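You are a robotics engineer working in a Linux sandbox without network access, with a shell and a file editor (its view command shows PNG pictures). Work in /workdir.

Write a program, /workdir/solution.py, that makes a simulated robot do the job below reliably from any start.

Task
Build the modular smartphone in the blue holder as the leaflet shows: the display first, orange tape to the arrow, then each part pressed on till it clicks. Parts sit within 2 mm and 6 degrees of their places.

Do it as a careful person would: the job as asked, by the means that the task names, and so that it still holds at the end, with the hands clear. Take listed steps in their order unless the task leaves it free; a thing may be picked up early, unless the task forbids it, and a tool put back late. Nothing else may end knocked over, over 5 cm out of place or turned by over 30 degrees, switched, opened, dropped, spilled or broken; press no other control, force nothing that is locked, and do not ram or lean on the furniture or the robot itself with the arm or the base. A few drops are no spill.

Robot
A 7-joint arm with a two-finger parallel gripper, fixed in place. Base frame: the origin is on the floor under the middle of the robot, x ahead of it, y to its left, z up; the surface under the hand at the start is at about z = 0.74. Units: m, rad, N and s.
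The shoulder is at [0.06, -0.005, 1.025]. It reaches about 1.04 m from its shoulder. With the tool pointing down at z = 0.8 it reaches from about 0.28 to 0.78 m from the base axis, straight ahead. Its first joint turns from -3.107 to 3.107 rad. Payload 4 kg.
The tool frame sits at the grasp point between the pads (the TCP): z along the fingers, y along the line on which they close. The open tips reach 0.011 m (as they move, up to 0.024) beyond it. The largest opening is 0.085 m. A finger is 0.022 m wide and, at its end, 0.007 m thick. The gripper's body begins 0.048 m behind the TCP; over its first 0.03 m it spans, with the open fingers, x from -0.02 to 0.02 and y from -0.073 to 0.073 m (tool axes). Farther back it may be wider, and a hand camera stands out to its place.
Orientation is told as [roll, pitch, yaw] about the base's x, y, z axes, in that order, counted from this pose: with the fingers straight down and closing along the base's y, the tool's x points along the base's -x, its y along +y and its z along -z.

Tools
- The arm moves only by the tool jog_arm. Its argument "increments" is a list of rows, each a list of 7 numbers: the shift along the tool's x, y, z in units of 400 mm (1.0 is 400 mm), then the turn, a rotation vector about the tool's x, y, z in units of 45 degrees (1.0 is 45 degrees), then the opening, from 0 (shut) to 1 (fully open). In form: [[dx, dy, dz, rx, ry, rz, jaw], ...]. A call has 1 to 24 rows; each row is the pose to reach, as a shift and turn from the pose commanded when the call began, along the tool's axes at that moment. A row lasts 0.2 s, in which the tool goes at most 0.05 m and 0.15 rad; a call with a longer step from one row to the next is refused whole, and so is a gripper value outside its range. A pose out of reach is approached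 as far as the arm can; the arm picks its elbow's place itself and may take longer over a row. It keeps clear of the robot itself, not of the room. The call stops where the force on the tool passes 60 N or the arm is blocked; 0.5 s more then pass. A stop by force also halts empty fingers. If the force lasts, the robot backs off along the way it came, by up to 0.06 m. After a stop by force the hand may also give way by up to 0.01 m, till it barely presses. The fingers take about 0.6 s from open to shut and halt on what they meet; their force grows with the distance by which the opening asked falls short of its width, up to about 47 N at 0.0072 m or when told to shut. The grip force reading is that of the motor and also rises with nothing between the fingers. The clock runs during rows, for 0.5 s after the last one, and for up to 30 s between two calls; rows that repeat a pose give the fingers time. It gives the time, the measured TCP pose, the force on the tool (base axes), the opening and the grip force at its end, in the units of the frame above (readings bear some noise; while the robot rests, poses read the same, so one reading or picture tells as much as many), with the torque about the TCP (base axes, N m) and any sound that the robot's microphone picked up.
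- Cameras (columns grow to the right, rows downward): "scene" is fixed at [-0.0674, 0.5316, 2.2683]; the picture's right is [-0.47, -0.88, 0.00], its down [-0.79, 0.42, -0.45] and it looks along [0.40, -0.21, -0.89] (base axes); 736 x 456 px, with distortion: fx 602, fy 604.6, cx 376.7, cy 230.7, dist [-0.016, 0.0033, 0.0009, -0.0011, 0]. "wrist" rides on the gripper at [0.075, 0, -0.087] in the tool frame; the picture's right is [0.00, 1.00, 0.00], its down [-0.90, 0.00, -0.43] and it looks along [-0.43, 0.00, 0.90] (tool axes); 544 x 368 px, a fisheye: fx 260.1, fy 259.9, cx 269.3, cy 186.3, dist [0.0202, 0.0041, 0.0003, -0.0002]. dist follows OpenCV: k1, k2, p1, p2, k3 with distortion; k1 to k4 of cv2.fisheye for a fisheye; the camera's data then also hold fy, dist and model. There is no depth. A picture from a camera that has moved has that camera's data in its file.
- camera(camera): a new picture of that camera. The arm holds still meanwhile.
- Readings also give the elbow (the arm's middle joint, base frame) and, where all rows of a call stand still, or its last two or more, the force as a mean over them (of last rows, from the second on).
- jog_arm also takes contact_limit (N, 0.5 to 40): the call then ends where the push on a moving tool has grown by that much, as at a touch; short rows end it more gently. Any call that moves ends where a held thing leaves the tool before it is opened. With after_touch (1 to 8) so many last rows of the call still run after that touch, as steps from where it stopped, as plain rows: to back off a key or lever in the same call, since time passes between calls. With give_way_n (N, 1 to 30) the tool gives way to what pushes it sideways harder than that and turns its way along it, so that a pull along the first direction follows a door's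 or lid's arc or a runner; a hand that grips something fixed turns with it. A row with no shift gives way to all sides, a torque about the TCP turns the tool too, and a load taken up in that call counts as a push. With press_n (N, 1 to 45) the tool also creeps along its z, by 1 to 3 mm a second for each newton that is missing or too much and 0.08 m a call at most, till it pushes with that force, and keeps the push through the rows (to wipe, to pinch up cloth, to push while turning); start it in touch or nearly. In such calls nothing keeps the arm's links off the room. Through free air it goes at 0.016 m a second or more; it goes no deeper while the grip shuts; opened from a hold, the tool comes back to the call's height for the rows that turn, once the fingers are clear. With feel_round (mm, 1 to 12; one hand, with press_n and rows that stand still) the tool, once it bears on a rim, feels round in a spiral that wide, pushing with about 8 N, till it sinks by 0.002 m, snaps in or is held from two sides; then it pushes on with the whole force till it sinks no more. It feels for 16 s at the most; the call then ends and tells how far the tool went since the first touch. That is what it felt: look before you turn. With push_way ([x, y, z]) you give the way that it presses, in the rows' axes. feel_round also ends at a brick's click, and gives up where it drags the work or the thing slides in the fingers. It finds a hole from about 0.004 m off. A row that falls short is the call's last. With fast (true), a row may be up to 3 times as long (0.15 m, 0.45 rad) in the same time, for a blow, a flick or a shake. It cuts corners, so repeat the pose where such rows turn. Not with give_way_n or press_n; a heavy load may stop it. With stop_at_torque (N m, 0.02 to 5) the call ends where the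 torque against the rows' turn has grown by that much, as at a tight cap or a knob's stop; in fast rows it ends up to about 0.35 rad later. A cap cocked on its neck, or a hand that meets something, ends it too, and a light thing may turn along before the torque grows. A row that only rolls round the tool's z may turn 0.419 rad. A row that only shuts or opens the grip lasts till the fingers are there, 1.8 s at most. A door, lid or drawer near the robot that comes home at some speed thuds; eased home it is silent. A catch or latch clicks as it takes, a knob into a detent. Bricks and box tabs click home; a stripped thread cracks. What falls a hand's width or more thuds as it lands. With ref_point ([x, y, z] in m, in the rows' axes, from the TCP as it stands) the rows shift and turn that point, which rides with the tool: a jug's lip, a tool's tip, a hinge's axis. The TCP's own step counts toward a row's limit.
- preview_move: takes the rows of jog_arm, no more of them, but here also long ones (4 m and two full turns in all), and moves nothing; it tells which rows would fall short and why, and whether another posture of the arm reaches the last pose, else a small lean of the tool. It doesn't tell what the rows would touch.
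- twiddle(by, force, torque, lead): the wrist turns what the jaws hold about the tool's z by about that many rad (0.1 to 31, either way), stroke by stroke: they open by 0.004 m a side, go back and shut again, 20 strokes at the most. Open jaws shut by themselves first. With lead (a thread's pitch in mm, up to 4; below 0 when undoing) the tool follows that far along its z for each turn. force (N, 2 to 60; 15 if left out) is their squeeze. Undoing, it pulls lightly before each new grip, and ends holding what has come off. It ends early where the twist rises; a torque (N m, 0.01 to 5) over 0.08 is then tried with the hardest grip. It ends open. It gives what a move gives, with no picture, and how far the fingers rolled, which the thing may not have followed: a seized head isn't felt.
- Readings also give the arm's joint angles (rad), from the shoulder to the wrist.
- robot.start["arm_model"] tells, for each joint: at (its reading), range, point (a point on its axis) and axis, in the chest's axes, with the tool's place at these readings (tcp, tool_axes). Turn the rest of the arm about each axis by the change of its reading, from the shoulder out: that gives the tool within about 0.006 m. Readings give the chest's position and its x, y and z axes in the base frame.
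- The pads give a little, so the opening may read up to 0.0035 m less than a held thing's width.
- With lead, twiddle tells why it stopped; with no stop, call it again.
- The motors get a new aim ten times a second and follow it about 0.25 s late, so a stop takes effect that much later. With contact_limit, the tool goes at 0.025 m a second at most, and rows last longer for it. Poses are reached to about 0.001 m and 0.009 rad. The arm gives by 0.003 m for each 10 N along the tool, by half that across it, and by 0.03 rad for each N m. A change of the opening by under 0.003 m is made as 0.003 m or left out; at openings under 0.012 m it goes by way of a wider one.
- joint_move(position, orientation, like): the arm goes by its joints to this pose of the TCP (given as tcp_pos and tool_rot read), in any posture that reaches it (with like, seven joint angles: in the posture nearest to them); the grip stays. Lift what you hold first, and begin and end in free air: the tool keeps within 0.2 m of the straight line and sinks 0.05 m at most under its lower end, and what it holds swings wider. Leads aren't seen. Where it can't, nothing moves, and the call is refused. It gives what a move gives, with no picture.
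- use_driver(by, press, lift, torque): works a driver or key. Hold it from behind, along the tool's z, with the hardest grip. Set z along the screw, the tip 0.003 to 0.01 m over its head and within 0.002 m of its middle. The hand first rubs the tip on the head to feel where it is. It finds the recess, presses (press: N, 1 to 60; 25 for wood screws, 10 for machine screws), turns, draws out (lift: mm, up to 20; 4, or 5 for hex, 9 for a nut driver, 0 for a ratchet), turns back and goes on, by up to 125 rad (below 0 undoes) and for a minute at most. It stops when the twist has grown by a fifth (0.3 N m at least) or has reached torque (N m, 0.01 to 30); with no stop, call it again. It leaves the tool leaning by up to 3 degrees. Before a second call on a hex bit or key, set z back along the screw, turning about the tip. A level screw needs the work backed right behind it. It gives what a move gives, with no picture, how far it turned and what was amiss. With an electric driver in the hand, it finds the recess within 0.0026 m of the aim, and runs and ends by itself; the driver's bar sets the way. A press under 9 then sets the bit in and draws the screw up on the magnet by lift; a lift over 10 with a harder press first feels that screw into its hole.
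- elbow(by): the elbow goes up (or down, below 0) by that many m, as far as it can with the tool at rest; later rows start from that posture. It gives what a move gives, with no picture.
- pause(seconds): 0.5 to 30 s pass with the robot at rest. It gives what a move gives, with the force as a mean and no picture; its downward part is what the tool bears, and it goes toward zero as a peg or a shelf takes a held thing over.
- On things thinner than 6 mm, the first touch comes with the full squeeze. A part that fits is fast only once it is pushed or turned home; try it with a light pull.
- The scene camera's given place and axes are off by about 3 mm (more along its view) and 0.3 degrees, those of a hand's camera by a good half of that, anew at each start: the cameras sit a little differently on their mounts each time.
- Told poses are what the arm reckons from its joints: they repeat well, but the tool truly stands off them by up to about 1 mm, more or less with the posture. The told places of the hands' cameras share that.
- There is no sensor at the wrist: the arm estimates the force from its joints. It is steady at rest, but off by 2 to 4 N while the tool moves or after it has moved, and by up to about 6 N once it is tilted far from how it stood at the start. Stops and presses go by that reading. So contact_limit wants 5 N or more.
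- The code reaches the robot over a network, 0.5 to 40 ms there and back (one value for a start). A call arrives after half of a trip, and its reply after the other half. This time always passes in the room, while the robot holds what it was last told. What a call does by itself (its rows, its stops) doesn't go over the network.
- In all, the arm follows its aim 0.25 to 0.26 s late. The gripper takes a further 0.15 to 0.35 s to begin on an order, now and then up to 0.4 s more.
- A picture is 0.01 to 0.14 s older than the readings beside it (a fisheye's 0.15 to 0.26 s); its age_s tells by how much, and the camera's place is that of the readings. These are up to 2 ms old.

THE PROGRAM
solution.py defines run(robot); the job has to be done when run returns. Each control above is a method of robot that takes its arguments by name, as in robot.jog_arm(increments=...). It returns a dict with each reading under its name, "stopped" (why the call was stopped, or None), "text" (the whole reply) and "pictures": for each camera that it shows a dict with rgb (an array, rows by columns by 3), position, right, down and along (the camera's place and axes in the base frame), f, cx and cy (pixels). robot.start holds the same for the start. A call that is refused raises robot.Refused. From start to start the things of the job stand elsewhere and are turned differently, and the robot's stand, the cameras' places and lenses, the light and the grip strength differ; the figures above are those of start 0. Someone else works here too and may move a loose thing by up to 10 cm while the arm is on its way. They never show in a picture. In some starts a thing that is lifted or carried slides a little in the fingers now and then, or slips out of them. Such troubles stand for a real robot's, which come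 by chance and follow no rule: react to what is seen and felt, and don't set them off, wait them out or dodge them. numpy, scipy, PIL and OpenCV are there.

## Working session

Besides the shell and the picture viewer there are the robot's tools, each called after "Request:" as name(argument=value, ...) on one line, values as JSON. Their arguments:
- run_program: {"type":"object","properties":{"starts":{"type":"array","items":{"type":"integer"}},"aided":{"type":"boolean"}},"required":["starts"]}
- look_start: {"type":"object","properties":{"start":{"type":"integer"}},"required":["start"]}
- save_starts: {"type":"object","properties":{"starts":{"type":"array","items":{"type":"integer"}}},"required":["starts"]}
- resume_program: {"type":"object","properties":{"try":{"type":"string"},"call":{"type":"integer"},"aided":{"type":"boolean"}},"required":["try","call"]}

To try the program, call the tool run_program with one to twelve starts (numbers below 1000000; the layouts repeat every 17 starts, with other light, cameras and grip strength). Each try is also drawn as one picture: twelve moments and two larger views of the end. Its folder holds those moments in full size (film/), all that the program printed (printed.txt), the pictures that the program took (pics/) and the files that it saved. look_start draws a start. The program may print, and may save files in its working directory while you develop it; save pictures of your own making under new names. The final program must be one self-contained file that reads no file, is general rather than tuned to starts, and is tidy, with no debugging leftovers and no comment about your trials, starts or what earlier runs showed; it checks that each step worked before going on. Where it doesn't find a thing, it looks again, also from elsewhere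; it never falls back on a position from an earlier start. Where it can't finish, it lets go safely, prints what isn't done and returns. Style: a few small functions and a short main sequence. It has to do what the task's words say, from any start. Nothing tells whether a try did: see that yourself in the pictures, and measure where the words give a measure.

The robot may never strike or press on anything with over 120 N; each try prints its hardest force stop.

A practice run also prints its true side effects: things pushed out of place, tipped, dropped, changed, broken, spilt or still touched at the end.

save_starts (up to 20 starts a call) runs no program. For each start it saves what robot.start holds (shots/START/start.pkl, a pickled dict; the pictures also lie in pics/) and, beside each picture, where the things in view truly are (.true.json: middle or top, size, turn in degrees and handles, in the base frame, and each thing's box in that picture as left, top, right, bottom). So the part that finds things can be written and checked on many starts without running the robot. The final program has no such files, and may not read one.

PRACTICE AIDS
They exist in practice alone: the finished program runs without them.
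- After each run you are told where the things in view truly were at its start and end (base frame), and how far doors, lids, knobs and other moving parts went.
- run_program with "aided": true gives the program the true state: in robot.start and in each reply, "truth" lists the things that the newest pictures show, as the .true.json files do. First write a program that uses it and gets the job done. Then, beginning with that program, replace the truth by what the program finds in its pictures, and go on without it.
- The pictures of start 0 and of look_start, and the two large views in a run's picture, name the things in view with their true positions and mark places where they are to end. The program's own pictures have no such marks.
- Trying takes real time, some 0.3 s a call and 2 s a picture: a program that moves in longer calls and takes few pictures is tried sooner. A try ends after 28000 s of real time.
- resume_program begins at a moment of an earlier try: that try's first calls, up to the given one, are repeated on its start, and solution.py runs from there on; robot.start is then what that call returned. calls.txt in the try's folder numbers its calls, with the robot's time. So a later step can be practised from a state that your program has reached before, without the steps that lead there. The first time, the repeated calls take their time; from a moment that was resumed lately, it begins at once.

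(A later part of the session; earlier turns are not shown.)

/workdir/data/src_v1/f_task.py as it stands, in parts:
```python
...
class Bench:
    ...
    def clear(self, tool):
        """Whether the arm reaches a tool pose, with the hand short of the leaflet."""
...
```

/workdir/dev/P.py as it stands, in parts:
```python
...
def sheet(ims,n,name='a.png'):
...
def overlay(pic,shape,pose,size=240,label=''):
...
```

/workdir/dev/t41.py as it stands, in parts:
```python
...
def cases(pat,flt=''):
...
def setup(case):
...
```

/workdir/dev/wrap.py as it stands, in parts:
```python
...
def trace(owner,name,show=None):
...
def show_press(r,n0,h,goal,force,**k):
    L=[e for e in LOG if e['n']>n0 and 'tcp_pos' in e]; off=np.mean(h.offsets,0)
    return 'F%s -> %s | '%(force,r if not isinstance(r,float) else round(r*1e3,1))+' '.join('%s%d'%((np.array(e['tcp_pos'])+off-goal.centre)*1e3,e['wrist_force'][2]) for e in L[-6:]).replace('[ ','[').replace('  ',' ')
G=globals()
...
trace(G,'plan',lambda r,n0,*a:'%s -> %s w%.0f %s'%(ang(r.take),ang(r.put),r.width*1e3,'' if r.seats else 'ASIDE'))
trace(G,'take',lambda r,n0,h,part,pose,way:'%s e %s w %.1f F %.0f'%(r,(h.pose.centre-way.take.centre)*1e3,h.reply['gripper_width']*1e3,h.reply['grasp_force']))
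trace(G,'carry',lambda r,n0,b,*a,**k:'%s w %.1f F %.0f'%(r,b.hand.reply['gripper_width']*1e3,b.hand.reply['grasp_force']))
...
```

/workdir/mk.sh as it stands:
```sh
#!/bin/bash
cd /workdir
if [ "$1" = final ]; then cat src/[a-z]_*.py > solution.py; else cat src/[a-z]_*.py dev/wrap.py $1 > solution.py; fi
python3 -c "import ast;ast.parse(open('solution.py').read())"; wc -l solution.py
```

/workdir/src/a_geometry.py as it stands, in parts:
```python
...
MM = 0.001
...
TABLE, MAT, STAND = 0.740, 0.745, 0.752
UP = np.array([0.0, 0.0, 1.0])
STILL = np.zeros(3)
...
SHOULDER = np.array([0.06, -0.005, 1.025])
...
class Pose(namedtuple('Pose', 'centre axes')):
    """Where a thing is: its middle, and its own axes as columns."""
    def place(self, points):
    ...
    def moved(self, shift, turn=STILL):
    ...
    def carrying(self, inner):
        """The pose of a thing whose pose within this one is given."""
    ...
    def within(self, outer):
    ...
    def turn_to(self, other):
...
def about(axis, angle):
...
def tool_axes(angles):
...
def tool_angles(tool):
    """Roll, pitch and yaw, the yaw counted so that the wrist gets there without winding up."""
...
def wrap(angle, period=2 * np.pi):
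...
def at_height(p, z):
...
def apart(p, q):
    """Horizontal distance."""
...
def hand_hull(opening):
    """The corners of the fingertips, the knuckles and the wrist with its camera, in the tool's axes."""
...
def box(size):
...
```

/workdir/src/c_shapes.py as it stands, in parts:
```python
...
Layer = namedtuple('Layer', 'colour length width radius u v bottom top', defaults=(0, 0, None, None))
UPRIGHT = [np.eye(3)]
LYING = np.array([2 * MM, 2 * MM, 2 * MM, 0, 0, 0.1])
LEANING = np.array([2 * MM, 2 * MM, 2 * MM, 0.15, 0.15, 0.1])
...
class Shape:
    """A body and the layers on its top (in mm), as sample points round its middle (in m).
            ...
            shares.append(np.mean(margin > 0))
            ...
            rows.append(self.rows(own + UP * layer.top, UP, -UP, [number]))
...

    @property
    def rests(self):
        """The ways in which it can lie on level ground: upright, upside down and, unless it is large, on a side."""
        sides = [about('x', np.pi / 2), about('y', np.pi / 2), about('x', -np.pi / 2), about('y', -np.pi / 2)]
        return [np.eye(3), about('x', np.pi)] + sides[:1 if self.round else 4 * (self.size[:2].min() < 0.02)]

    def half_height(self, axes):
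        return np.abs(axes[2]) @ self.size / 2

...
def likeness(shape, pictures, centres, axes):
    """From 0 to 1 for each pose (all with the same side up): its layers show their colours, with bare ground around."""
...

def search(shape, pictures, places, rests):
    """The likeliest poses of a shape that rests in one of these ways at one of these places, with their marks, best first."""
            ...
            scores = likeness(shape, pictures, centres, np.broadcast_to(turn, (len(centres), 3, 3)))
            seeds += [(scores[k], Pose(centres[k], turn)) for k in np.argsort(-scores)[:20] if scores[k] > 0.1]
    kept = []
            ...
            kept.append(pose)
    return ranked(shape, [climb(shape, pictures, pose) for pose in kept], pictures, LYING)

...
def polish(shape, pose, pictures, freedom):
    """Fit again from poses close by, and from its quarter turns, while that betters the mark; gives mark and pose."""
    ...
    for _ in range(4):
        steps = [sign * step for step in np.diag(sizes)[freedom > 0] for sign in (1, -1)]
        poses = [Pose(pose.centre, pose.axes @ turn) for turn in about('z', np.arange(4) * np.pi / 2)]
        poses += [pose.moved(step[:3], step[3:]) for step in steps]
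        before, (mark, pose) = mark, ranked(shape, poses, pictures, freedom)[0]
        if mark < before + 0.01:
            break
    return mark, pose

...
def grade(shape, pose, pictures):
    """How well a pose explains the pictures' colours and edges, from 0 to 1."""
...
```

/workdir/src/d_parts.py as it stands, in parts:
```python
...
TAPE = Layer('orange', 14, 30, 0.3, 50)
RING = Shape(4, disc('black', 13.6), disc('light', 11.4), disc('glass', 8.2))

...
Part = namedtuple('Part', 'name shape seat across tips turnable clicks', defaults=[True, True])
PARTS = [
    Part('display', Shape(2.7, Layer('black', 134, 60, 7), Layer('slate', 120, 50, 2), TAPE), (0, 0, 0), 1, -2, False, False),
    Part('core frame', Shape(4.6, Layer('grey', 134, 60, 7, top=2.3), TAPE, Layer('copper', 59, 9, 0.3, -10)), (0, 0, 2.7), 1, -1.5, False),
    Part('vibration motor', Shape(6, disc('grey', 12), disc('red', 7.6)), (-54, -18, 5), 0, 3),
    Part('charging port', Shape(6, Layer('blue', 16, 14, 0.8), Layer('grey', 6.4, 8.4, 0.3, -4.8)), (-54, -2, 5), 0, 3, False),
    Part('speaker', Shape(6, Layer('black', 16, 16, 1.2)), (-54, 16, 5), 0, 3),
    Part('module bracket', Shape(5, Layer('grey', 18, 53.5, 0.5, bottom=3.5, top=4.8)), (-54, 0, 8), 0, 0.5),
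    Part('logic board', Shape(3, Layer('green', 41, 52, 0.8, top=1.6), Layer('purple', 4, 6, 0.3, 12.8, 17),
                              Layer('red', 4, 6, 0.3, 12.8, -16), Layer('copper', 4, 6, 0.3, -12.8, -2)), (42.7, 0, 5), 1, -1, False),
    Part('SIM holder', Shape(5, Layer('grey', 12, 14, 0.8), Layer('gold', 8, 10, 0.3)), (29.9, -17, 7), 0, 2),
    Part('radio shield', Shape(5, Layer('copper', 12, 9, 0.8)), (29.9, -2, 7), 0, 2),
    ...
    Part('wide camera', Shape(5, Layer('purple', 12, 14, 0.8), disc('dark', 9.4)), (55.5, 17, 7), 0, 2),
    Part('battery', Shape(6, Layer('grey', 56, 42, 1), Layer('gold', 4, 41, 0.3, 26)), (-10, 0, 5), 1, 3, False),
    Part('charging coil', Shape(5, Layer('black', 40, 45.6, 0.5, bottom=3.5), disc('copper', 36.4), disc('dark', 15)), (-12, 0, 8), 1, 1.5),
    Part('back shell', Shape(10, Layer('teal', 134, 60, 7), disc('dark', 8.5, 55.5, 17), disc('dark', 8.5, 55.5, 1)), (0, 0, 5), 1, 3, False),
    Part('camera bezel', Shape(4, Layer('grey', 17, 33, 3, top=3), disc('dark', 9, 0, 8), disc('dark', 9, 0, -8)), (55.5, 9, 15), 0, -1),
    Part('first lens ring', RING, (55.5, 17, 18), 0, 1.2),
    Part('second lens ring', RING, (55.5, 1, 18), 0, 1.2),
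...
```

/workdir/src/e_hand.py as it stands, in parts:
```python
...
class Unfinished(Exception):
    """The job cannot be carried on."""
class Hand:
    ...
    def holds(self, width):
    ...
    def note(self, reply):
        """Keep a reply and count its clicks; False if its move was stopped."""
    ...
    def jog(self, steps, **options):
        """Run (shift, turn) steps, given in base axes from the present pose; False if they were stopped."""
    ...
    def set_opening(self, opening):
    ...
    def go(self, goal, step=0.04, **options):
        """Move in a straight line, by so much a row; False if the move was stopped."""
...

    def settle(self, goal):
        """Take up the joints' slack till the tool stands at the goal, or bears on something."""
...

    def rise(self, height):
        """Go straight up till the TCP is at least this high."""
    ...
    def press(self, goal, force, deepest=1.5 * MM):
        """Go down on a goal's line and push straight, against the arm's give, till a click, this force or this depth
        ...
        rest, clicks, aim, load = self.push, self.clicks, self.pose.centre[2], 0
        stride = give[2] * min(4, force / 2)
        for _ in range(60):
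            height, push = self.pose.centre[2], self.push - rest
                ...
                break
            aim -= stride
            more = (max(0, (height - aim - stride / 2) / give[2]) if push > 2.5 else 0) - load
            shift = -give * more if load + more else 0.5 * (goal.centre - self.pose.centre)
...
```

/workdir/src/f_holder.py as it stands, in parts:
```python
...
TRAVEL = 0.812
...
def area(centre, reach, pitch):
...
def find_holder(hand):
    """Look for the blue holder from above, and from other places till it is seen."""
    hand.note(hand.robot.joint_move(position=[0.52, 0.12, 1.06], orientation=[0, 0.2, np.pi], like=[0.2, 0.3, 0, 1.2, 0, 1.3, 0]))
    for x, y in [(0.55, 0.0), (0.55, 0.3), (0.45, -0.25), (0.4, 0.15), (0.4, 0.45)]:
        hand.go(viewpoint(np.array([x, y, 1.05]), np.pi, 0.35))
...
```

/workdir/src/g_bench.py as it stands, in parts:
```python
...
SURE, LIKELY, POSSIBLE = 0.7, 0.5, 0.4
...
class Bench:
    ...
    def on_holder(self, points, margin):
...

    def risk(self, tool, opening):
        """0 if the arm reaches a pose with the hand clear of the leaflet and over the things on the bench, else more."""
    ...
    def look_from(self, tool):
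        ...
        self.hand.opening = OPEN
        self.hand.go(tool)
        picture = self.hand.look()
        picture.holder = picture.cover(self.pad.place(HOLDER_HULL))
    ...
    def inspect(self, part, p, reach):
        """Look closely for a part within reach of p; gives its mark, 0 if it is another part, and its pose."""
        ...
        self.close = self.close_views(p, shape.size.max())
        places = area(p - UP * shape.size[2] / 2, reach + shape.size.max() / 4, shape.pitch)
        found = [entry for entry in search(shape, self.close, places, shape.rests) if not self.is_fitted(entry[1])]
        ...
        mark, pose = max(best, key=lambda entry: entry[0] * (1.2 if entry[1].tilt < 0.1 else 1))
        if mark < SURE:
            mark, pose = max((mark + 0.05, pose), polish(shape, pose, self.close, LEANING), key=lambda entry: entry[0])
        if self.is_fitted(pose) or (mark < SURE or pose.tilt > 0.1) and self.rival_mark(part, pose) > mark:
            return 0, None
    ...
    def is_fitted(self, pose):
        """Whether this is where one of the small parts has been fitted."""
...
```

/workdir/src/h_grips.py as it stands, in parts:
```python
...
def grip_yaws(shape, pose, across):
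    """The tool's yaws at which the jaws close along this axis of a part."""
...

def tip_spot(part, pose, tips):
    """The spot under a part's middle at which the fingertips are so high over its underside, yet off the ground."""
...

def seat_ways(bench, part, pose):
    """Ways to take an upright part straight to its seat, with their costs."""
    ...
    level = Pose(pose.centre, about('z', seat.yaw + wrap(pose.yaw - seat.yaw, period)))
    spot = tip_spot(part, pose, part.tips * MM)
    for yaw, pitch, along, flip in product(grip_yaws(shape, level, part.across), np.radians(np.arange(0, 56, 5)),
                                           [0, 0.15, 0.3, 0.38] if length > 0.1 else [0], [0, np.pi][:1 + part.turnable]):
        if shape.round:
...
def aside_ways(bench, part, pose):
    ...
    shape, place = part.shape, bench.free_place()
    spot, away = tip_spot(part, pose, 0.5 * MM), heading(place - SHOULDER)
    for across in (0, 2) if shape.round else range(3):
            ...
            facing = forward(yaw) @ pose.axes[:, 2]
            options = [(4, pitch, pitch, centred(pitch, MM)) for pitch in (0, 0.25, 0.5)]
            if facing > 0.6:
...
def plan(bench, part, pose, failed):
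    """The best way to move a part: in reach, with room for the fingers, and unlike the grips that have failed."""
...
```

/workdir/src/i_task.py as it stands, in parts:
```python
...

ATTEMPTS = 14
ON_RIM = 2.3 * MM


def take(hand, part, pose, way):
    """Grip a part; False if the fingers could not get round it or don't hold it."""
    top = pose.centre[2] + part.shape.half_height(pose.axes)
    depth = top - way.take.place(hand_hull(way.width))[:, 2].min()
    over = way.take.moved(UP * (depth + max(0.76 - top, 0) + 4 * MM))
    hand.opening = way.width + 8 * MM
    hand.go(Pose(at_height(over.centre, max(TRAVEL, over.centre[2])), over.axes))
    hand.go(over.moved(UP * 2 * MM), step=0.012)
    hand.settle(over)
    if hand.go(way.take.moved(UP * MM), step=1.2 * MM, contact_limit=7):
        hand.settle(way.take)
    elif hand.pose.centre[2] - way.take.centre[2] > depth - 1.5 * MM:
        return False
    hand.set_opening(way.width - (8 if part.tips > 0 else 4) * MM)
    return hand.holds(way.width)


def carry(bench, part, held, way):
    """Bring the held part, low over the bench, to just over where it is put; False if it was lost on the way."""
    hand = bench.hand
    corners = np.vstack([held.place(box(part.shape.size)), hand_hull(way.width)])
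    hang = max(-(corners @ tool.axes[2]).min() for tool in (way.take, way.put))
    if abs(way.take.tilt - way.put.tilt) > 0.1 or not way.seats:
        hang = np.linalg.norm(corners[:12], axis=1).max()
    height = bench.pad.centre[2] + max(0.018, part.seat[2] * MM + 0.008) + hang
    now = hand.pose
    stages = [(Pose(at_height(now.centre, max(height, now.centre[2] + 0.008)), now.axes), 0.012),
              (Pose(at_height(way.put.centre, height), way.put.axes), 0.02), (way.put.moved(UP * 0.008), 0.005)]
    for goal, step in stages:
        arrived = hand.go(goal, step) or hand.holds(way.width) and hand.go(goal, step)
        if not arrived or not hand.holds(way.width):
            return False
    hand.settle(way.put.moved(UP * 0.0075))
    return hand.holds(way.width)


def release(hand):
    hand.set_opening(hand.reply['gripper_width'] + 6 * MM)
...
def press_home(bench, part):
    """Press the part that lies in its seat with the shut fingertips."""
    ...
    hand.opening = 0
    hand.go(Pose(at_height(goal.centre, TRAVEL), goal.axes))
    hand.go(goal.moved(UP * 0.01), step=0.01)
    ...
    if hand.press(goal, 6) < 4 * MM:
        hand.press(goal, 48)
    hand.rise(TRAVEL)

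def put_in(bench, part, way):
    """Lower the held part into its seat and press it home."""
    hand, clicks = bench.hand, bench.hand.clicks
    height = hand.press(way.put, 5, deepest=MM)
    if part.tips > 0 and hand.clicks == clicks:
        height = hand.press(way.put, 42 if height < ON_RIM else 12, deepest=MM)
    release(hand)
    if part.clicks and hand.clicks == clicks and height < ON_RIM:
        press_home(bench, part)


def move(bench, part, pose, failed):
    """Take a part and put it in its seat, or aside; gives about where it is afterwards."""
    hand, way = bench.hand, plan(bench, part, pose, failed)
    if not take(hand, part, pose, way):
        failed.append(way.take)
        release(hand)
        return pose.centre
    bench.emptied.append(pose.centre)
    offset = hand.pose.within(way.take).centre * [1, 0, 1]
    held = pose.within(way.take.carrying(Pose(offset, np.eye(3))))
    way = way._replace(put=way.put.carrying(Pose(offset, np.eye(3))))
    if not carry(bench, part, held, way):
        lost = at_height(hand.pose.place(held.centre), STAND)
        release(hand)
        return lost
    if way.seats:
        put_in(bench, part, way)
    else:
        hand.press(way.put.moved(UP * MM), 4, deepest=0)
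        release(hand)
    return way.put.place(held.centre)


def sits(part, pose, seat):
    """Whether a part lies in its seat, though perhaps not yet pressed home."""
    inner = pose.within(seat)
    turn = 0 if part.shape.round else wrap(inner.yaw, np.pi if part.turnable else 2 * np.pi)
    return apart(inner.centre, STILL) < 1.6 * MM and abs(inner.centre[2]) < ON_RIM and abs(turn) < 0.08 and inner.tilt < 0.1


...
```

View /workdir/view/a.png

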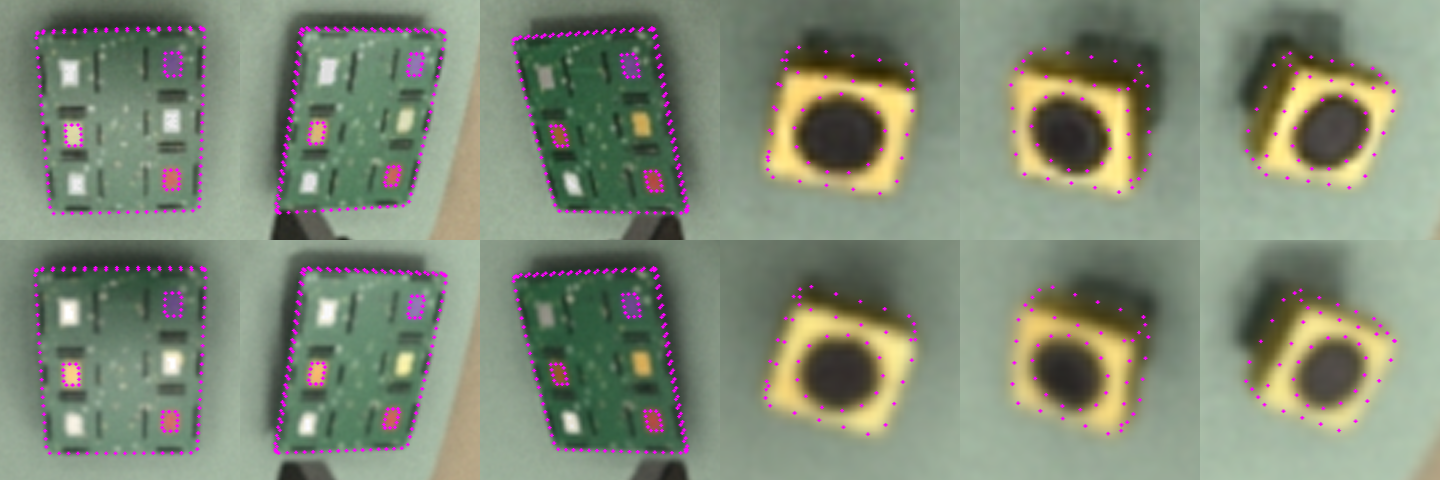

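```bash
cd /workdir && cp -r src src_v1 && python3 - <<'E'
import re
def sub(f,a,b):
    s=open('src/'+f).read(); assert s.count(a)==1,(f,a,s.count(a)); open('src/'+f,'w').write(s.replace(a,b))
def between(f,a,b,new):
    s=open('src/'+f).read(); i=s.index(a); j=s.index(b,i) if b else len(s); open('src/'+f,'w').write(s[:i]+new+s[j:])

# parts
f='d_parts.py'
sub(f,"(-54, -18, 5), 0, 3)","(-54, -18, 5), 0, 1.5)")
sub(f,"(-54, -2, 5), 0, 3, False)","(-54, -2, 5), 0, 1.5, False)")
sub(f,"(-54, 16, 5), 0, 3)","(-54, 16, 5), 0, 1.5)")
sub(f,"(-10, 0, 5), 1, 3, False)","(-10, 0, 5), 1, 1.5, False)")
sub(f,"(-12, 0, 8), 1, 1.5)","(-12, 0, 8), 1, 0.7)")
s=open('src/'+f).read().replace(", 7), 0, 2)",", 7), 0, 0.5)").replace("18), 0, 1.2)","18), 0, 0.2)"); open('src/'+f,'w').write(s)
between(f,"    Part('logic board'","    Part('SIM","""    Part('logic board', Shape(3, Layer('green', 41, 52, 0.8, top=1.6), *SOCKETS), (42.7, 0, 5), 1, -1, False),
""")
sub(f,"RING = Shape","""SOCKETS = [Layer(colour, 4, 6, 0.3, u, v)
           for colour, u, v in [('purple', 12.8, 17), ('gold', 12.8, 1), ('red', 12.8, -16), ('copper', -12.8, -2)]]
RING = Shape""")

# hand
f='e_hand.py'
between(f,"    def settle(","    def rise(",'''    def unwind(self):
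        """Bring the arm into its usual posture, high over the bench."""
        self.rise(0.88)
        self.note(self.robot.joint_move(position=[0.52, 0.12, 1.06], orientation=[0, 0.2, np.pi], like=[0.2, 0.3, 0, 1.2, 0, 1.3, 0]))

    def travel(self, goal, step=0.04):
        """Move through free air. The tool is levelled for a wide turn, lest the wrist flip, and a stuck arm is unwound."""
        for attempt in range(3):
            (_, pitch, yaw), (_, last_pitch, last_yaw) = tool_angles(self.pose), tool_angles(goal)
            stages = [goal]
            if abs(last_yaw - yaw) > 0.35 and max(abs(pitch), abs(last_pitch)) > 0.4:
                middle = at_height((self.pose.centre + goal.centre) / 2, max(self.pose.centre[2], goal.centre[2]))
                middle -= at_height(middle - SHOULDER, 0) * max(0, 1 - 0.66 / apart(middle, SHOULDER))
                stages[:0] = [Pose(middle, tool_axes([0, 0, turn])) for turn in (yaw, last_yaw)]
            if all(self.go(stage, step) for stage in stages):
                return True
            if 'left the tool' in str(self.reply['stopped']) and self.reply['grasp_force'] < 4:
                break
            if attempt == 1 or not self.reply['stopped']:
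                self.unwind()
        return False

    def settle(self, goal):
        """Take up the joints' slack till the tool stands at the goal, or bears on something."""
        rest = self.push
        for _ in range(7):
            shift, turn = (goal.centre - self.pose.centre).clip(-0.02, 0.02), self.pose.turn_to(goal).clip(-0.1, 0.1)
            if np.abs(shift).max() < 0.4 * MM and np.abs(turn).max() < 0.007 or self.push > rest + 7:
                break
            self.jog([(0.8 * shift, 0.6 * turn * (np.abs(turn) > 0.004))])

''')
sub(f,"""        stride = give[2] * min(4, force / 2)
""","")
sub(f,"""            aim -= stride
""","""            stride = give[2] * np.clip((force - push) / 3, 2.5, 7)
            aim -= stride
""")
sub('f_holder.py',"""    hand.note(hand.robot.joint_move(position=[0.52, 0.12, 1.06], orientation=[0, 0.2, np.pi], like=[0.2, 0.3, 0, 1.2, 0, 1.3, 0]))
""","""    hand.unwind()
""")

# bench
f='g_bench.py'
sub(f,"""        self.hand.go(tool)
""","""        if self.hand.reply['joint angles'][5] < 0.1:
            self.hand.unwind()
        self.hand.travel(tool)
""")
sub(f,'''    def risk(self''','''    def grounds(self, p, reach, pitch):
        """Places round p on which a part may rest: the table, mats and stands, or the holder and what is fitted in it."""
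        places = area(at_height(p, self.pad.centre[2] - 8 * MM), reach, pitch)
        inside = self.on_holder(places, 0)
        solids = [(self.pad.moved(-UP * 8 * MM), np.array([122, 48, 16]) * MM)]
        for pose, size in solids + [(self.seat(part), part.shape.size) for part in PARTS[:self.fitted]]:
            over = (np.abs((places - pose.centre) @ pose.axes)[:, :2] < size[:2] / 2).all(1)
            places[over, 2] = pose.centre[2] + size[2] / 2
        return np.vstack([places[inside]] + [places[~inside] * [1, 1, 0] + UP * level for level in (TABLE, MAT, STAND)])

    def on_stand(self, part, pose):
        return abs(pose.centre[2] - part.shape.half_height(pose.axes) - STAND) < 3 * MM and not self.on_holder(pose.centre, 0)

    def risk(self''')
between(f,"        places = area(p - UP * shape.size[2] / 2, reach","        if mark < SURE:\n            mark, pose = max((mark + 0.05",'''        places, best = self.grounds(p, reach + shape.size.max() / 4, shape.pitch), []
        for rests in (UPRIGHT, shape.rests[1:]):
            found = [pose for _, pose in search(shape, self.close, places, rests) if not self.is_fitted(pose)]
            best += [polish(shape, pose, self.close, LYING) for pose in found[:1]]
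            if best and best[0][0] > LIKELY and best[0][1].tilt < 0.1 and self.on_stand(part, best[0][1]):
                break
        if not best:
            return 0, None
        mark, pose = max(best, key=lambda entry: entry[0] * (1.2 if entry[1].tilt < 0.1 else 1))
''')

# grips
f='h_grips.py'
between(f,"def tip_spot(","def seat_ways(",'''def tip_spot(bench, part, pose, tips):
    """The spot under a part's middle at which the fingertips are so high over its underside, yet off the ground."""
    bottom = pose.centre[2] - part.shape.half_height(pose.axes)
    return at_height(pose.centre, bottom + (tips if bench.on_stand(part, pose) else max(tips, 0.2 * MM)))


''')
sub(f,"""    spot = tip_spot(part, pose, part.tips * MM)
    for yaw, pitch, along, flip in product(grip_yaws(shape, level, part.across), np.radians(np.arange(0, 56, 5)),
""","""    spot = tip_spot(bench, part, pose, part.tips * MM)
    least = 20 if part.tips < 0 and not bench.on_stand(part, pose) else 0
    for yaw, pitch, along, flip in product(grip_yaws(shape, level, part.across), np.radians(np.arange(least, 56, 5)),
""")
sub(f,"tip_spot(part, pose, 0.5 * MM)","tip_spot(bench, part, pose, 0.2 * MM)")
sub(f,"for pitch in (0, 0.25, 0.5)]","for pitch in (0, 0.3, 0.5)[part.tips < 0:]]")

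# task
f='i_task.py'
between(f,"ATTEMPTS","def release(",'''ATTEMPTS = 14
ON_RIM = 2.8 * MM
SNAP_FORCE = 47
# A lens ring looks round, but catches only at every eighth of a turn and has no ribs to guide it.
RING_TURNS = np.radians([0, -7.5, -15, 7.5, 15, 22.5])
RING_SHIFTS = [STILL, *(about('z', np.radians([180, 60, 300, 120, 240, 0]))[:, :, 0] * 0.9 * MM)]


def take(bench, part, pose, way):
    """Grip a part, feeling for the ground first unless it is on a stand. Gives how far the tool is then off the
    planned grip, or None if the fingers could not get round the part or don't hold it."""
    hand, goal = bench.hand, way.take
    lowest = goal.place(hand_hull(way.width))[:, 2].min()
    bottom, top = pose.centre[2] + np.array([-1, 1]) * part.shape.half_height(pose.axes)
    over = goal.moved(UP * (max(top, 0.76) + 4 * MM - lowest))
    hand.opening = way.width + 8 * MM
    if not hand.travel(Pose(at_height(over.centre, max(TRAVEL, over.centre[2])), over.axes)):
        return None
    hand.go(over.moved(UP * 2 * MM), step=0.012)
    hand.settle(over)
    if not hand.go(goal.moved(UP * MM), step=1.2 * MM, contact_limit=7):
        if hand.pose.centre[2] - goal.centre[2] > top - lowest - 1.5 * MM:
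            return None
        hand.go(hand.pose.moved(UP * MM))
    ground = 0
    if not bench.on_stand(part, pose):
        touch = goal.moved(UP * (bottom - goal.place(hand_hull(hand.opening))[:, 2].min()))
        ground = hand.press(touch, 5, deepest=2.5 * MM)
        ground = ground if ground > -2.5 * MM else -0.5 * MM
    hand.settle(goal.moved(UP * ground))
    hand.set_opening(way.width - (8 if part.tips > 0 else 4) * MM)
    if hand.holds(way.width):
        return Pose(hand.pose.within(goal.moved(UP * min(ground, 0.5 * MM))).centre * [1, 0, 1], np.eye(3))


def carry(bench, part, held, way):
    """Bring the held part, low over the bench, to just over where it is put; False if it was lost on the way."""
    hand = bench.hand
    corners = np.vstack([held.place(box(part.shape.size)), hand_hull(way.width)])
    pitches = np.linspace(tool_angles(way.take)[1], tool_angles(way.put)[1], 9)
    if np.linalg.norm(way.take.turn_to(way.put)) > 0.3:
        pitches = np.linspace(min(*pitches, 0), max(*pitches, 0), 9)
    hang = max(-(corners @ tool_axes([0, pitch, 0])[2]).min() for pitch in pitches)
    height = bench.pad.centre[2] + max(0.018, part.seat[2] * MM + 0.008) + hang
    now = hand.pose
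    stages = [(Pose(at_height(now.centre, max(height, now.centre[2] + 0.008)), now.axes), 0.012),
              (Pose(at_height(way.put.centre, height), way.put.axes), 0.02), (way.put.moved(UP * 0.008), 0.005)]
    for goal, step in stages:
        arrived = hand.travel(goal, step)
        if not hand.holds(way.width):
            return False
        if not arrived:
            raise Unfinished(f'the arm could not bring the {part.name} to its place')
    hand.settle(way.put.moved(UP * 0.0075))
    return hand.holds(way.width)


''')
sub(f,"    hand.go(Pose(at_height(goal.centre, TRAVEL), goal.axes))","    hand.travel(Pose(at_height(goal.centre, TRAVEL), goal.axes))")
sub(f,"hand.press(goal, 48)","hand.press(goal, SNAP_FORCE + 3)")
between(f,"def put_in(","def sits(",'''def put_in(bench, part, way):
    """Lower the held part into its seat and press it home; a lens ring is turned and shifted till it catches."""
    hand, clicks, seat = bench.hand, bench.hand.clicks, bench.seat(part)
    for shift, turn in product(RING_SHIFTS, RING_TURNS) if part.shape is RING else [(STILL, 0)]:
        put = seat.moved(shift, UP * turn).carrying(way.put.within(seat))
        if turn or shift.any():
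            hand.go(hand.pose.moved(UP * 2 * MM))
            hand.go(put.moved(UP * 4 * MM))
            hand.settle(put.moved(UP * 3.5 * MM))
        height = hand.press(put, 5, deepest=MM)
        if part.tips > 0 and hand.clicks == clicks and hand.holds(way.width):
            height = hand.press(put, SNAP_FORCE if height < ON_RIM else 12, deepest=MM)
        if hand.clicks > clicks or not hand.holds(way.width) or not -MM < height < ON_RIM:
            break
    release(hand)
    if part.tips < 0 and part.clicks and hand.clicks == clicks and height < ON_RIM:
        press_home(bench, part)


def move(bench, part, pose, failed):
    """Take a part and put it in its seat, or aside; gives about where it is afterwards."""
    hand, way = bench.hand, plan(bench, part, pose, failed)
    offset = take(bench, part, pose, way)
    if offset is None:
        failed.append(way.take)
        release(hand)
        return pose.centre
    failed.clear()
    bench.emptied.append(pose.centre)
    held, way = pose.within(way.take.carrying(offset)), way._replace(put=way.put.carrying(offset))
    if not carry(bench, part, held, way):
        lost = hand.pose.place(held.centre)
        release(hand)
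        return lost
    if way.seats:
        put_in(bench, part, way)
    else:
        hand.press(way.put.moved(UP * MM), 4, deepest=0)
        release(hand)
    return way.put.place(held.centre)


''')
s=open('dev/wrap.py').read()
s=s.replace("""trace(G,'take',lambda r,n0,h,part,pose,way:'%s e %s w %.1f F %.0f'%(r,(h.pose.centre-way.take.centre)*1e3,h.reply['gripper_width']*1e3,h.reply['grasp_force']))""",
"""trace(G,'take',lambda r,n0,b,part,pose,way:'%s e %s w %.1f F %.0f'%(r is not None,(b.hand.pose.centre-way.take.centre)*1e3,b.hand.reply['gripper_width']*1e3,b.hand.reply['grasp_force']))
trace(Hand,'unwind',lambda r,n0,h:'#%d'%n0)""").replace("for e in L[-6:])","for e in L[-4:])")
open('dev/wrap.py','w').write(s)
E
export OMP_NUM_THREADS=1; cd dev; time python3 t41.py 019
```

```text
BAD 019_start18 logic boa #384 1.5s: 0.71 ghost
BAD 019_start18 logic boa #419 1.8s: 0.18 err [-9.1  3.  -0.6] y1 t0/174
BAD 019_start23 display #102 6.5s: 0.38 err [ 4.8 -0.8  0.3] y-1 t3/3
BAD 019_start23 SIM holde #655 2.5s: 0.59 err [ 0.9 -3.6 -1.5] y-1 t90/43
BAD 019_start29 processor #612 2.2s: 0.50 err [-1.2 -2.  -5.2] y88 t90/50
BAD 019_start29 processor #629 2.3s: 0.43 err [ 1.2 -0.2 -3.8] y0 t0/47
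BAD 019_start29 first len #1255 1.0s: 0.39 err [ 18.9  -0.7 -20.5] y-42 t0/0
107 cases 7 bad
real	1m18.762s
user	2m29.967s
sys	0m0.402s
```

```bash
cd /workdir/dev && export OMP_NUM_THREADS=1; cat > t42.py <<'E'
from t41 import *
ims=[]
for c in cases(sys.argv[1],sys.argv[2]):
    b,part,p,t=setup(c); shape=part.shape; print(c[4][:120], t['centre'],t['yaw'],t['tilt'])
    gt=Pose(np.array(t['centre'])+[0.0005,0,0.0005],about('z',np.radians(t['yaw'])))
    gt=polish(shape,gt,b.close,LEANING)[1]; print(c[1],'gt',grade(shape,gt,b.close),likeness(shape,b.close,gt.centre[None],gt.axes[None]))
    for rests in (UPRIGHT,shape.rests[1:]):
        print('  ',[(round(float(m),2),((q.centre-t['centre'])*1e3).round(0).tolist(),round(np.degrees(wrap(q.yaw-gt.yaw))),round(np.degrees(q.tilt))) for m,q in search(shape,b.close,b.grounds(p,0.04+shape.size.max()/4,shape.pitch),rests)[:4]])
    m,q=b.inspect(part,p,0.04)
    ims+=[overlay(v,shape,gt) for v in b.close]+[overlay(v,shape,q or gt,label='%.2f'%m) for v in b.close]
sheet(ims,6)
E
python3 t42.py 019 '(23 display.*#102|29 first.*#1255|23 SIM.*#655|29 proc.*#629)'
```

```text
inspect #102 at [682. 249. 752.] -> 0.62 [673.6 272.1 761.3] y-89.3 t3 err [-0.4 -0.9  0.3] y-0.3 (tilt 3) [0.674, 0.273, 0.761] -89.0 3
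display gt 0.6185900202993666 [0.7]
   [(0.24, [7.0, -1.0, -1.0], -2, 0), (0.22, [12.0, -19.0, 18.0], 2, 0), (0.14, [6.0, 6.0, -3.0], 180, 0), (0.14, [6.0, -23.0, -6.0], -178, 0)]
   [(0.2, [8.0, -23.0, -6.0], 2, 180), (0.17, [9.0, -1.0, 1.0], 2, 180), (0.11, [6.0, 23.0, -3.0], 10, 180), (0.11, [17.0, -61.0, -10.0], 158, 180)]
inspect #655 at [597.  61. 755.] -> 0.74 [596.7  67.1 749.7] y-80.0 t121 err [-1.3 -0.9 -1.3] y9.0 (tilt 43) [0.598, 0.068, 0.751] -89.0 43
SIM holder gt 0.4342378407861291 [0.64]
   [(0.33, [-0.0, 1.0, 1.0], 168, 0), (0.33, [-0.0, 1.0, 1.0], -11, 0), (0.32, [-3.0, -1.0, -4.0], -14, 0), (0.31, [-2.0, -1.0, -3.0], -85, 0)]
   [(0.53, [1.0, -4.0, -1.0], -179, 90), (0.53, [1.0, -4.0, -2.0], 1, 90), (0.48, [-1.0, -4.0, -5.0], -96, 90), (0.44, [-0.0, -4.0, -2.0], 169, 90)]
inspect #629 at [524. -71. 744.] -> 0.55 [523.5 -66.8 748.2] y-101.4 t63 err [ 0.5  0.2 -2.8] y-0.4 (tilt 47) [0.523, -0.067, 0.751] -101.0 47
processor shield gt 0.39007519585873174 [0.51]
   [(0.31, [2.0, 0.0, -3.0], -167, 0), (0.31, [-2.0, -1.0, -5.0], 10, 0), (0.23, [1.0, -3.0, -4.0], 142, 0), (0.18, [-1.0, 2.0, -2.0], -82, 0)]
   [(0.46, [-0.0, -3.0, -3.0], -1, 90), (0.43, [-0.0, -3.0, -4.0], 177, 90), (0.43, [0.0, -3.0, -2.0], -4, 90), (0.42, [3.0, -4.0, -6.0], 97, 90)]
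inspect #1255 at [703. 140. 776.] -> 0.60 [702.9 140.4 777.8] y-177.1 t0 err [0.9 0.4 0.8] y32.9 (tilt 0) [0.702, 0.14, 0.777] -30.0 0
first lens ring gt 0.5548640786375918 [0.54]
   [(0.53, [1.0, 0.0, 1.0], 135, 0), (0.31, [20.0, 0.0, -20.0], 141, 0), (0.28, [-16.0, 2.0, -0.0], 124, 0), (0.25, [7.0, -6.0, -0.0], 125, 0)]
   [(0.44, [37.0, -9.0, -25.0], -143, 90), (0.42, [36.0, -1.0, -27.0], -142, 90), (0.38, [39.0, 7.0, -18.0], 40, 90), (0.37, [37.0, -8.0, -25.0], 36, 90)]
```

View /workdir/view/a.png

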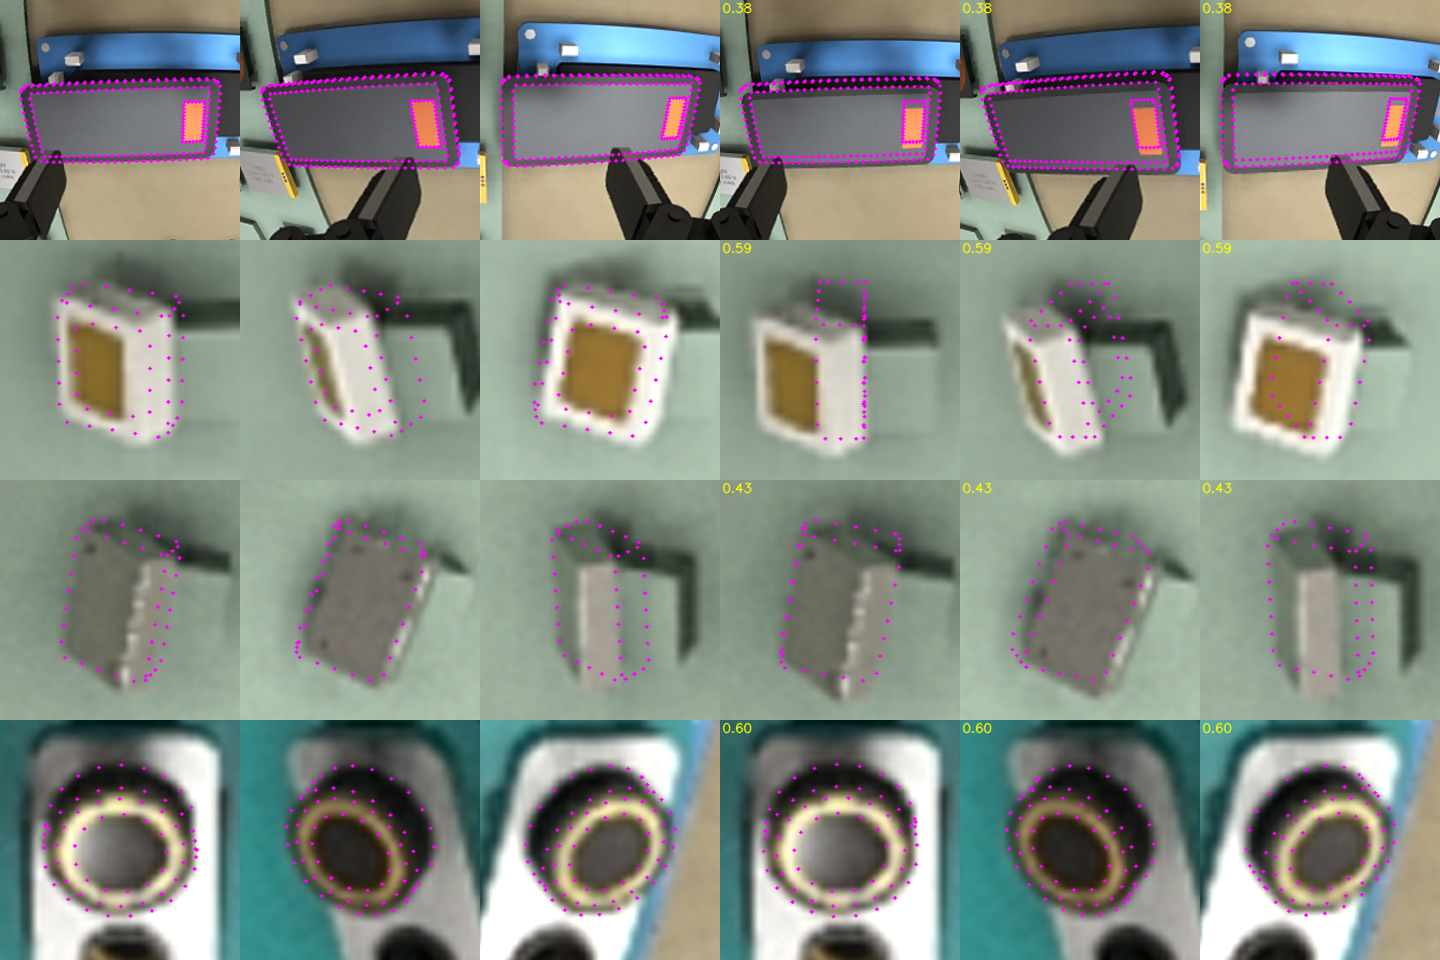

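```bash
cd /workdir && cat > dev/ed.py <<'E'
def sub(f,a,b):
    s=open('/workdir/src/'+f).read(); assert s.count(a)==1,(f,a,s.count(a)); open('/workdir/src/'+f,'w').write(s.replace(a,b))
def between(f,a,b,new):
    s=open('/workdir/src/'+f).read(); i=s.index(a); j=s.index(b,i) if b else len(s); open('/workdir/src/'+f,'w').write(s[:i]+new+s[j:])
E
python3 - <<'E'
exec(open('dev/ed.py').read())
f='c_shapes.py'
sub(f,'''    def half_height(''','''    @property
    def leans(self):
        """The ways in which it can lean against something, half-way between two rests if it is small."""
        angles = [0.8, 2.35] if self.size[:2].min() < 0.02 else [0.2, np.pi - 0.2]
        return [about('x', angle) @ turn for angle in angles for turn in about('z', np.arange(1 if self.round else 4) * np.pi / 2)]

    def half_height(''')
sub(f,"np.argsort(-scores)[:20]","np.argsort(-scores)[:20 + 100 // len(yaws)]")
sub(f,"""        steps = [sign * step for step in np.diag(sizes)[freedom > 0] for sign in (1, -1)]
""","""        steps = [k * step for step in np.diag(sizes)[freedom > 0] for k in (1, -1, 3, -3)[:2 if mark > 0.6 or not mark else 4]]
""")
sub(f,"""        if mark < before + 0.01:
            break
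    return mark, pose""","""        if mark < before + 0.01:
            break
    return mark, pose""")
f='g_bench.py'
between(f,"        places, best = self.grounds","        if self.is_fitted(pose) or (mark","""        places = self.grounds(p, reach + shape.size.max() / 4, shape.pitch / (1.5 if shape.round else 1))
        mark, pose = 0, None
        for rests, freedom, weight in ((UPRIGHT, LYING, 1), (shape.rests[1:], LYING, 0.83), (UPRIGHT, LEANING, 0.9), (shape.leans, LEANING, 0.8)):
            found = [seen for _, seen in search(shape, self.close, places, rests, freedom) if not self.is_fitted(seen)]
            for own, seen in (polish(shape, seen, self.close, freedom) for seen in found[:1]):
                if own * weight > mark:
                    mark, pose = own * weight, seen
            if mark > (LIKELY if pose and self.on_stand(part, pose) and rests is UPRIGHT else SURE):
                break
        if not pose:
            return 0, None
""")
sub('c_shapes.py',"def search(shape, pictures, places, rests):","def search(shape, pictures, places, rests, freedom=LYING):")
sub('c_shapes.py',"for pose in kept], pictures, LYING)","for pose in kept], pictures, freedom)")
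E
export OMP_NUM_THREADS=1; cd dev; time python3 t41.py 019;  V=1 python3 t41.py 019 't90|t180|t[1-9]'
```

```text
BAD 019_start18 logic boa #384 3.6s: 0.56 ghost
BAD 019_start18 logic boa #419 3.6s: 0.14 err [-4.1  3.5  3.1] y-11 t180/174
BAD 019_start29 processor #612 5.4s: 0.45 err [ 1.2  1.  -1.2] y18 t55/50
BAD 019_start29 processor #629 5.0s: 0.44 err [ 0.5  0.2 -2.8] y-2 t63/47
107 cases 4 bad
    019_start18 display #74 1.8s: 0.75 err [-0.9  0.5 -1.4] y-0 t0/0
    019_start18 display #116 1.0s: 0.76 err [-0.6  0.6 -1.3] y-0 t0/0
    019_start18 core fram #125 1.8s: 0.72 err [-0.9  0.9 -1.3] y-0 t0/0
    019_start18 vibration #179 0.2s: 0.82 err [-0.1  1.2 -1.4] y-4 t0/0
    019_start18 charging  #214 0.5s: 0.83 err [-0.5  0.6 -1.4] y0 t0/0
    019_start18 speaker #253 0.4s: 0.85 err [-0.7  1.2 -1.4] y-89 t0/0
    019_start18 module br #296 2.2s: 0.62 err [-0.9  1.5 -1.3] y0 t0/0
    019_start18 logic boa #338 0.8s: 0.59 err [-1.3  0.3 -0.7] y0 t0/0
BAD 019_start18 logic boa #384 3.9s: 0.56 ghost
BAD 019_start18 logic boa #419 3.8s: 0.14 err [-4.1  3.5  3.1] y-11 t180/174
    019_start18 logic boa #428 4.1s: 0.62 err [-0.2  1.2 -2.2] y-0 t172/174
    019_start18 logic boa #462 3.9s: 0.54 err [-1.2  0.  -0.7] y-0 t0/0
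    019_start18 logic boa #482 3.9s: 0.64 err [-0.5  0.  -0.7] y-0 t0/0
    019_start18 logic boa #511 3.9s: 0.66 err [-1.2  0.1 -0.8] y-1 t0/0
    019_start18 logic boa #554 3.7s: 0.69 err [-0.5  0.9 -0.7] y0 t0/0
    019_start18 logic boa #583 3.9s: 0.69 err [-1.4  0.7 -0.7] y0 t0/0
    019_start18 logic boa #607 3.6s: 0.69 err [-1.   0.3 -1. ] y-1 t0/0
    019_start18 logic boa #629 0.6s: 0.70 err [-0.9  0.3 -0.8] y0 t0/0
    019_start18 logic boa #656 3.7s: 0.68 err [-0.9  0.8 -0.9] y-0 t0/0
    019_start18 logic boa #677 3.8s: 0.66 err [-0.4  0.5 -0.7] y-0 t0/0
    019_start18 logic boa #694 3.6s: 0.67 err [-0.5  1.  -0.8] y0 t0/0
    019_start18 logic boa #717 3.6s: 0.67 err [-0.5  0.2 -0.9] y-0 t0/0
    019_start23 display #71 1.7s: 0.77 err [ 0.  -0.2  0.6] y-0 t0/0
    019_start23 display #102 15.7s: 0.56 err [-0.4 -0.9  0.3] y-0 t3/3
    019_start23 display #135 1.0s: 0.77 err [-0.5 -0.8  0.7] y-0 t0/0
    019_start23 core fram #144 1.8s: 0.74 err [-0.2 -0.5  0.5] y-0 t0/0
    019_start23 core fram #162 1.8s: 0.74 err [-1.   0.1  0.5] y0 t0/0
    019_start23 vibration #218 0.2s: 0.80 err [-0.8 -0.4  0.8] y82 t0/0
    019_start23 charging  #260 0.4s: 0.84 err [-1.1 -0.7  0.8] y-0 t0/0
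    019_start23 speaker #307 0.3s: 0.83 err [-0.6 -0.4  0.9] y89 t0/0
    019_start23 speaker #336 0.3s: 0.86 err [-0.8 -0.9  0.6] y-0 t0/0
    019_start23 speaker #366 0.3s: 0.75 err [-0.8 -0.4  0.4] y-90 t0/0
    019_start23 speaker #395 0.3s: 0.75 err [-0.5 -0.7  0.2] y-89 t0/0
    019_start23 speaker #437 0.3s: 0.78 err [-0.9 -0.8  0.3] y89 t0/0
    019_start23 speaker #455 0.3s: 0.76 err [-0.3 -0.4  0.5] y-0 t0/0
    019_start23 module br #486 2.2s: 0.59 err [-1.4 -0.7  1.2] y-1 t0/0
    019_start23 logic boa #534 0.7s: 0.65 err [-0.7 -0.6  1.3] y-0 t0/0
    019_start23 logic boa #552 0.7s: 0.58 err [-0.1 -1.1  1. ] y0 t0/0
    019_start23 logic boa #577 4.7s: 0.58 err [-1.1 -0.2  0.6] y0 t8/9
    019_start23 SIM holde #634 0.4s: 0.70 err [-0.9 -1.   0.9] y0 t0/0
    019_start23 SIM holde #655 4.7s: 0.62 err [-0.5 -0.2  0.3] y0 t45/43
    019_start23 SIM holde #691 4.0s: 0.63 err [-0.6 -0.5  0.6] y89 t90/90
    019_start29 display #76 1.7s: 0.75 err [1.  0.8 0.5] y-0 t0/0
    019_start29 display #119 1.0s: 0.78 err [1.1 0.1 0.7] y-0 t0/0
    019_start29 core fram #128 1.8s: 0.76 err [1.1 0.1 0.7] y-0 t0/0
    019_start29 vibration #192 0.2s: 0.79 err [1.3 0.1 0.4] y-78 t0/0
    019_start29 vibration #217 0.2s: 0.81 err [1.6 0.3 0.6] y-76 t0/0
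    019_start29 vibration #242 2.6s: 0.53 err [ 0.9  0.3 -0.1] y-1 t90/90
    019_start29 vibration #279 0.2s: 0.85 err [1.7 0.5 1. ] y82 t0/0
    019_start29 charging  #317 0.5s: 0.85 err [1.1 0.1 0.7] y-0 t0/0
    019_start29 speaker #362 0.3s: 0.87 err [1.  0.3 0.5] y-0 t0/0
    019_start29 module br #400 2.1s: 0.67 err [1.  0.8 0.5] y0 t0/0
    019_start29 logic boa #446 0.6s: 0.67 err [1.6 0.5 1.1] y-0 t0/0
    019_start29 SIM holde #511 0.4s: 0.76 err [1.1 0.8 0.5] y-0 t0/0
    019_start29 radio shi #548 0.3s: 0.83 err [1.  0.7 0.9] y0 t0/0
    019_start29 processor #592 0.5s: 0.84 err [0.9 0.3 0.8] y-0 t0/0
BAD 019_start29 processor #612 5.0s: 0.45 err [ 1.2  1.  -1.2] y18 t55/50
BAD 019_start29 processor #629 4.9s: 0.44 err [ 0.5  0.2 -2.8] y-2 t63/47
    019_start29 processor #664 0.4s: 0.84 err [0.8 0.1 0.9] y-0 t0/0
    019_start29 processor #686 0.4s: 0.83 err [0.7 0.8 0.4] y0 t0/0
    019_start29 earpiece #731 0.5s: 0.90 err [1.  0.2 0.8] y-1 t0/0
    019_start29 zoom came #774 0.4s: 0.83 err [1.3 0.  0.9] y1 t0/0
    019_start29 zoom came #808 0.4s: 0.78 err [0.7 0.9 0.7] y0 t0/0
    019_start29 wide came #860 0.4s: 0.86 err [1.6 0.5 0.9] y-1 t0/0
    019_start29 battery #901 0.6s: 0.77 err [1.5 0.3 0.6] y-0 t0/0
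    019_start29 battery #925 0.6s: 0.76 err [1.2 0.2 0.5] y0 t0/0
    019_start29 charging  #966 1.1s: 0.67 err [1.5 0.6 0.5] y-0 t0/0
    019_start29 back shel #1012 1.5s: 0.74 err [ 1.   0.8 -0.6] y-0 t0/0
    019_start29 camera be #1047 0.7s: 0.77 err [0.7 0.  0.5] y-0 t0/0
    019_start29 first len #1104 2.1s: 0.60 err [1.  0.4 1. ] y55 t0/0
    019_start29 first len #1149 2.8s: 0.53 err [0.9 0.8 0.8] y85 t16/16
    019_start29 first len #1182 2.1s: 0.51 err [1.6 0.1 0.8] y-45 t0/0
    019_start29 first len #1255 2.2s: 0.56 err [0.9 0.4 0.8] y-20 t0/0
    019_start31 display #77 1.6s: 0.76 err [ 0.4  0.5 -0. ] y-0 t0/0
    019_start31 display #115 1.0s: 0.76 err [0.6 0.8 0.3] y-0 t0/0
    019_start31 core fram #124 1.5s: 0.73 err [ 0.3  0.5 -0.1] y-0 t0/0
    019_start31 vibration #185 0.3s: 0.75 err [ 0.5  0.3 -0. ] y-52 t0/0
    019_start31 charging  #224 0.5s: 0.84 err [ 0.5  0.6 -0.4] y0 t0/0
    019_start31 speaker #266 0.3s: 0.81 err [ 0.8  0.4 -0.2] y-0 t0/0
    019_start31 module br #307 2.3s: 0.63 err [0.6 0.4 0.3] y-0 t0/0
    019_start31 logic boa #348 0.7s: 0.61 err [0.3 0.4 0. ] y0 t0/0
    019_start31 logic boa #378 3.5s: 0.51 err [0.5 0.2 0.2] y-180 t180/180
    019_start31 logic boa #412 3.7s: 0.63 err [0.9 0.1 0.9] y0 t0/0
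    019_start31 logic boa #422 0.6s: 0.72 err [0.6 0.1 0.3] y0 t0/0
    019_start31 logic boa #448 0.6s: 0.73 err [0.5 0.5 0.3] y-0 t0/0
    019_start31 logic boa #465 0.6s: 0.73 err [-0.2  0.2  0.4] y-0 t0/0
    019_start31 logic boa #492 0.6s: 0.75 err [-0.   0.8  0.5] y-0 t0/0
    019_start31 logic boa #521 0.6s: 0.75 err [0.3 0.3 0.5] y-1 t0/0
    019_start31 logic boa #553 0.6s: 0.71 err [0.4 0.3 0.4] y-0 t0/0
    019_start31 SIM holde #616 1.0s: 0.56 err [0.3 0.7 0.3] y-1 t0/0
    019_start31 radio shi #664 0.3s: 0.79 err [-0.6  1.   0.2] y2 t0/0
    019_start31 processor #710 0.5s: 0.75 err [-0.2  0.9  0.2] y1 t0/0
    019_start31 earpiece #755 0.5s: 0.84 err [-0.3  0.8  0. ] y-1 t0/0
    019_start31 zoom came #795 0.4s: 0.76 err [-0.1  1.   0.4] y-1 t0/0
    019_start31 zoom came #828 0.4s: 0.72 err [0.5 0.7 0.5] y-2 t0/0
    019_start31 zoom came #858 3.6s: 0.60 err [0.5 0.7 0.9] y-2 t0/0
    019_start31 zoom came #881 3.5s: 0.63 err [-0.2  0.2  0.4] y-1 t0/0
    019_start31 zoom came #909 3.8s: 0.64 err [ 0.3 -0.   0.4] y-1 t0/0
    019_start31 zoom came #945 3.5s: 0.65 err [0.4 0.6 0.3] y-1 t0/0
    019_start31 zoom came #977 3.8s: 0.64 err [0.5 0.2 0.5] y0 t0/0
    019_start31 zoom came #1010 3.6s: 0.62 err [0.5 0.7 0.6] y-0 t0/0
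    019_start31 zoom came #1049 3.6s: 0.60 err [-0.3  0.6  0.2] y-1 t0/0
    019_start31 zoom came #1083 3.7s: 0.64 err [0.1 0.3 0.7] y-0 t0/0
    019_start31 zoom came #1129 3.8s: 0.63 err [0.1 0.9 0.6] y-2 t0/0
    019_start31 zoom came #1165 3.6s: 0.63 err [-0.6  0.2  0.4] y-0 t0/0
    019_start31 zoom came #1197 4.1s: 0.64 err [-0.4  0.9  0.3] y-1 t0/0
    019_start31 zoom came #1238 3.5s: 0.62 err [0.4 0.5 0.2] y-0 t0/0
107 cases 4 bad
real	1m56.705s
user	3m40.900s
sys	0m0.461s
```

```bash
cd /workdir && ./mk.sh
```

```text
1206 solution.py
```

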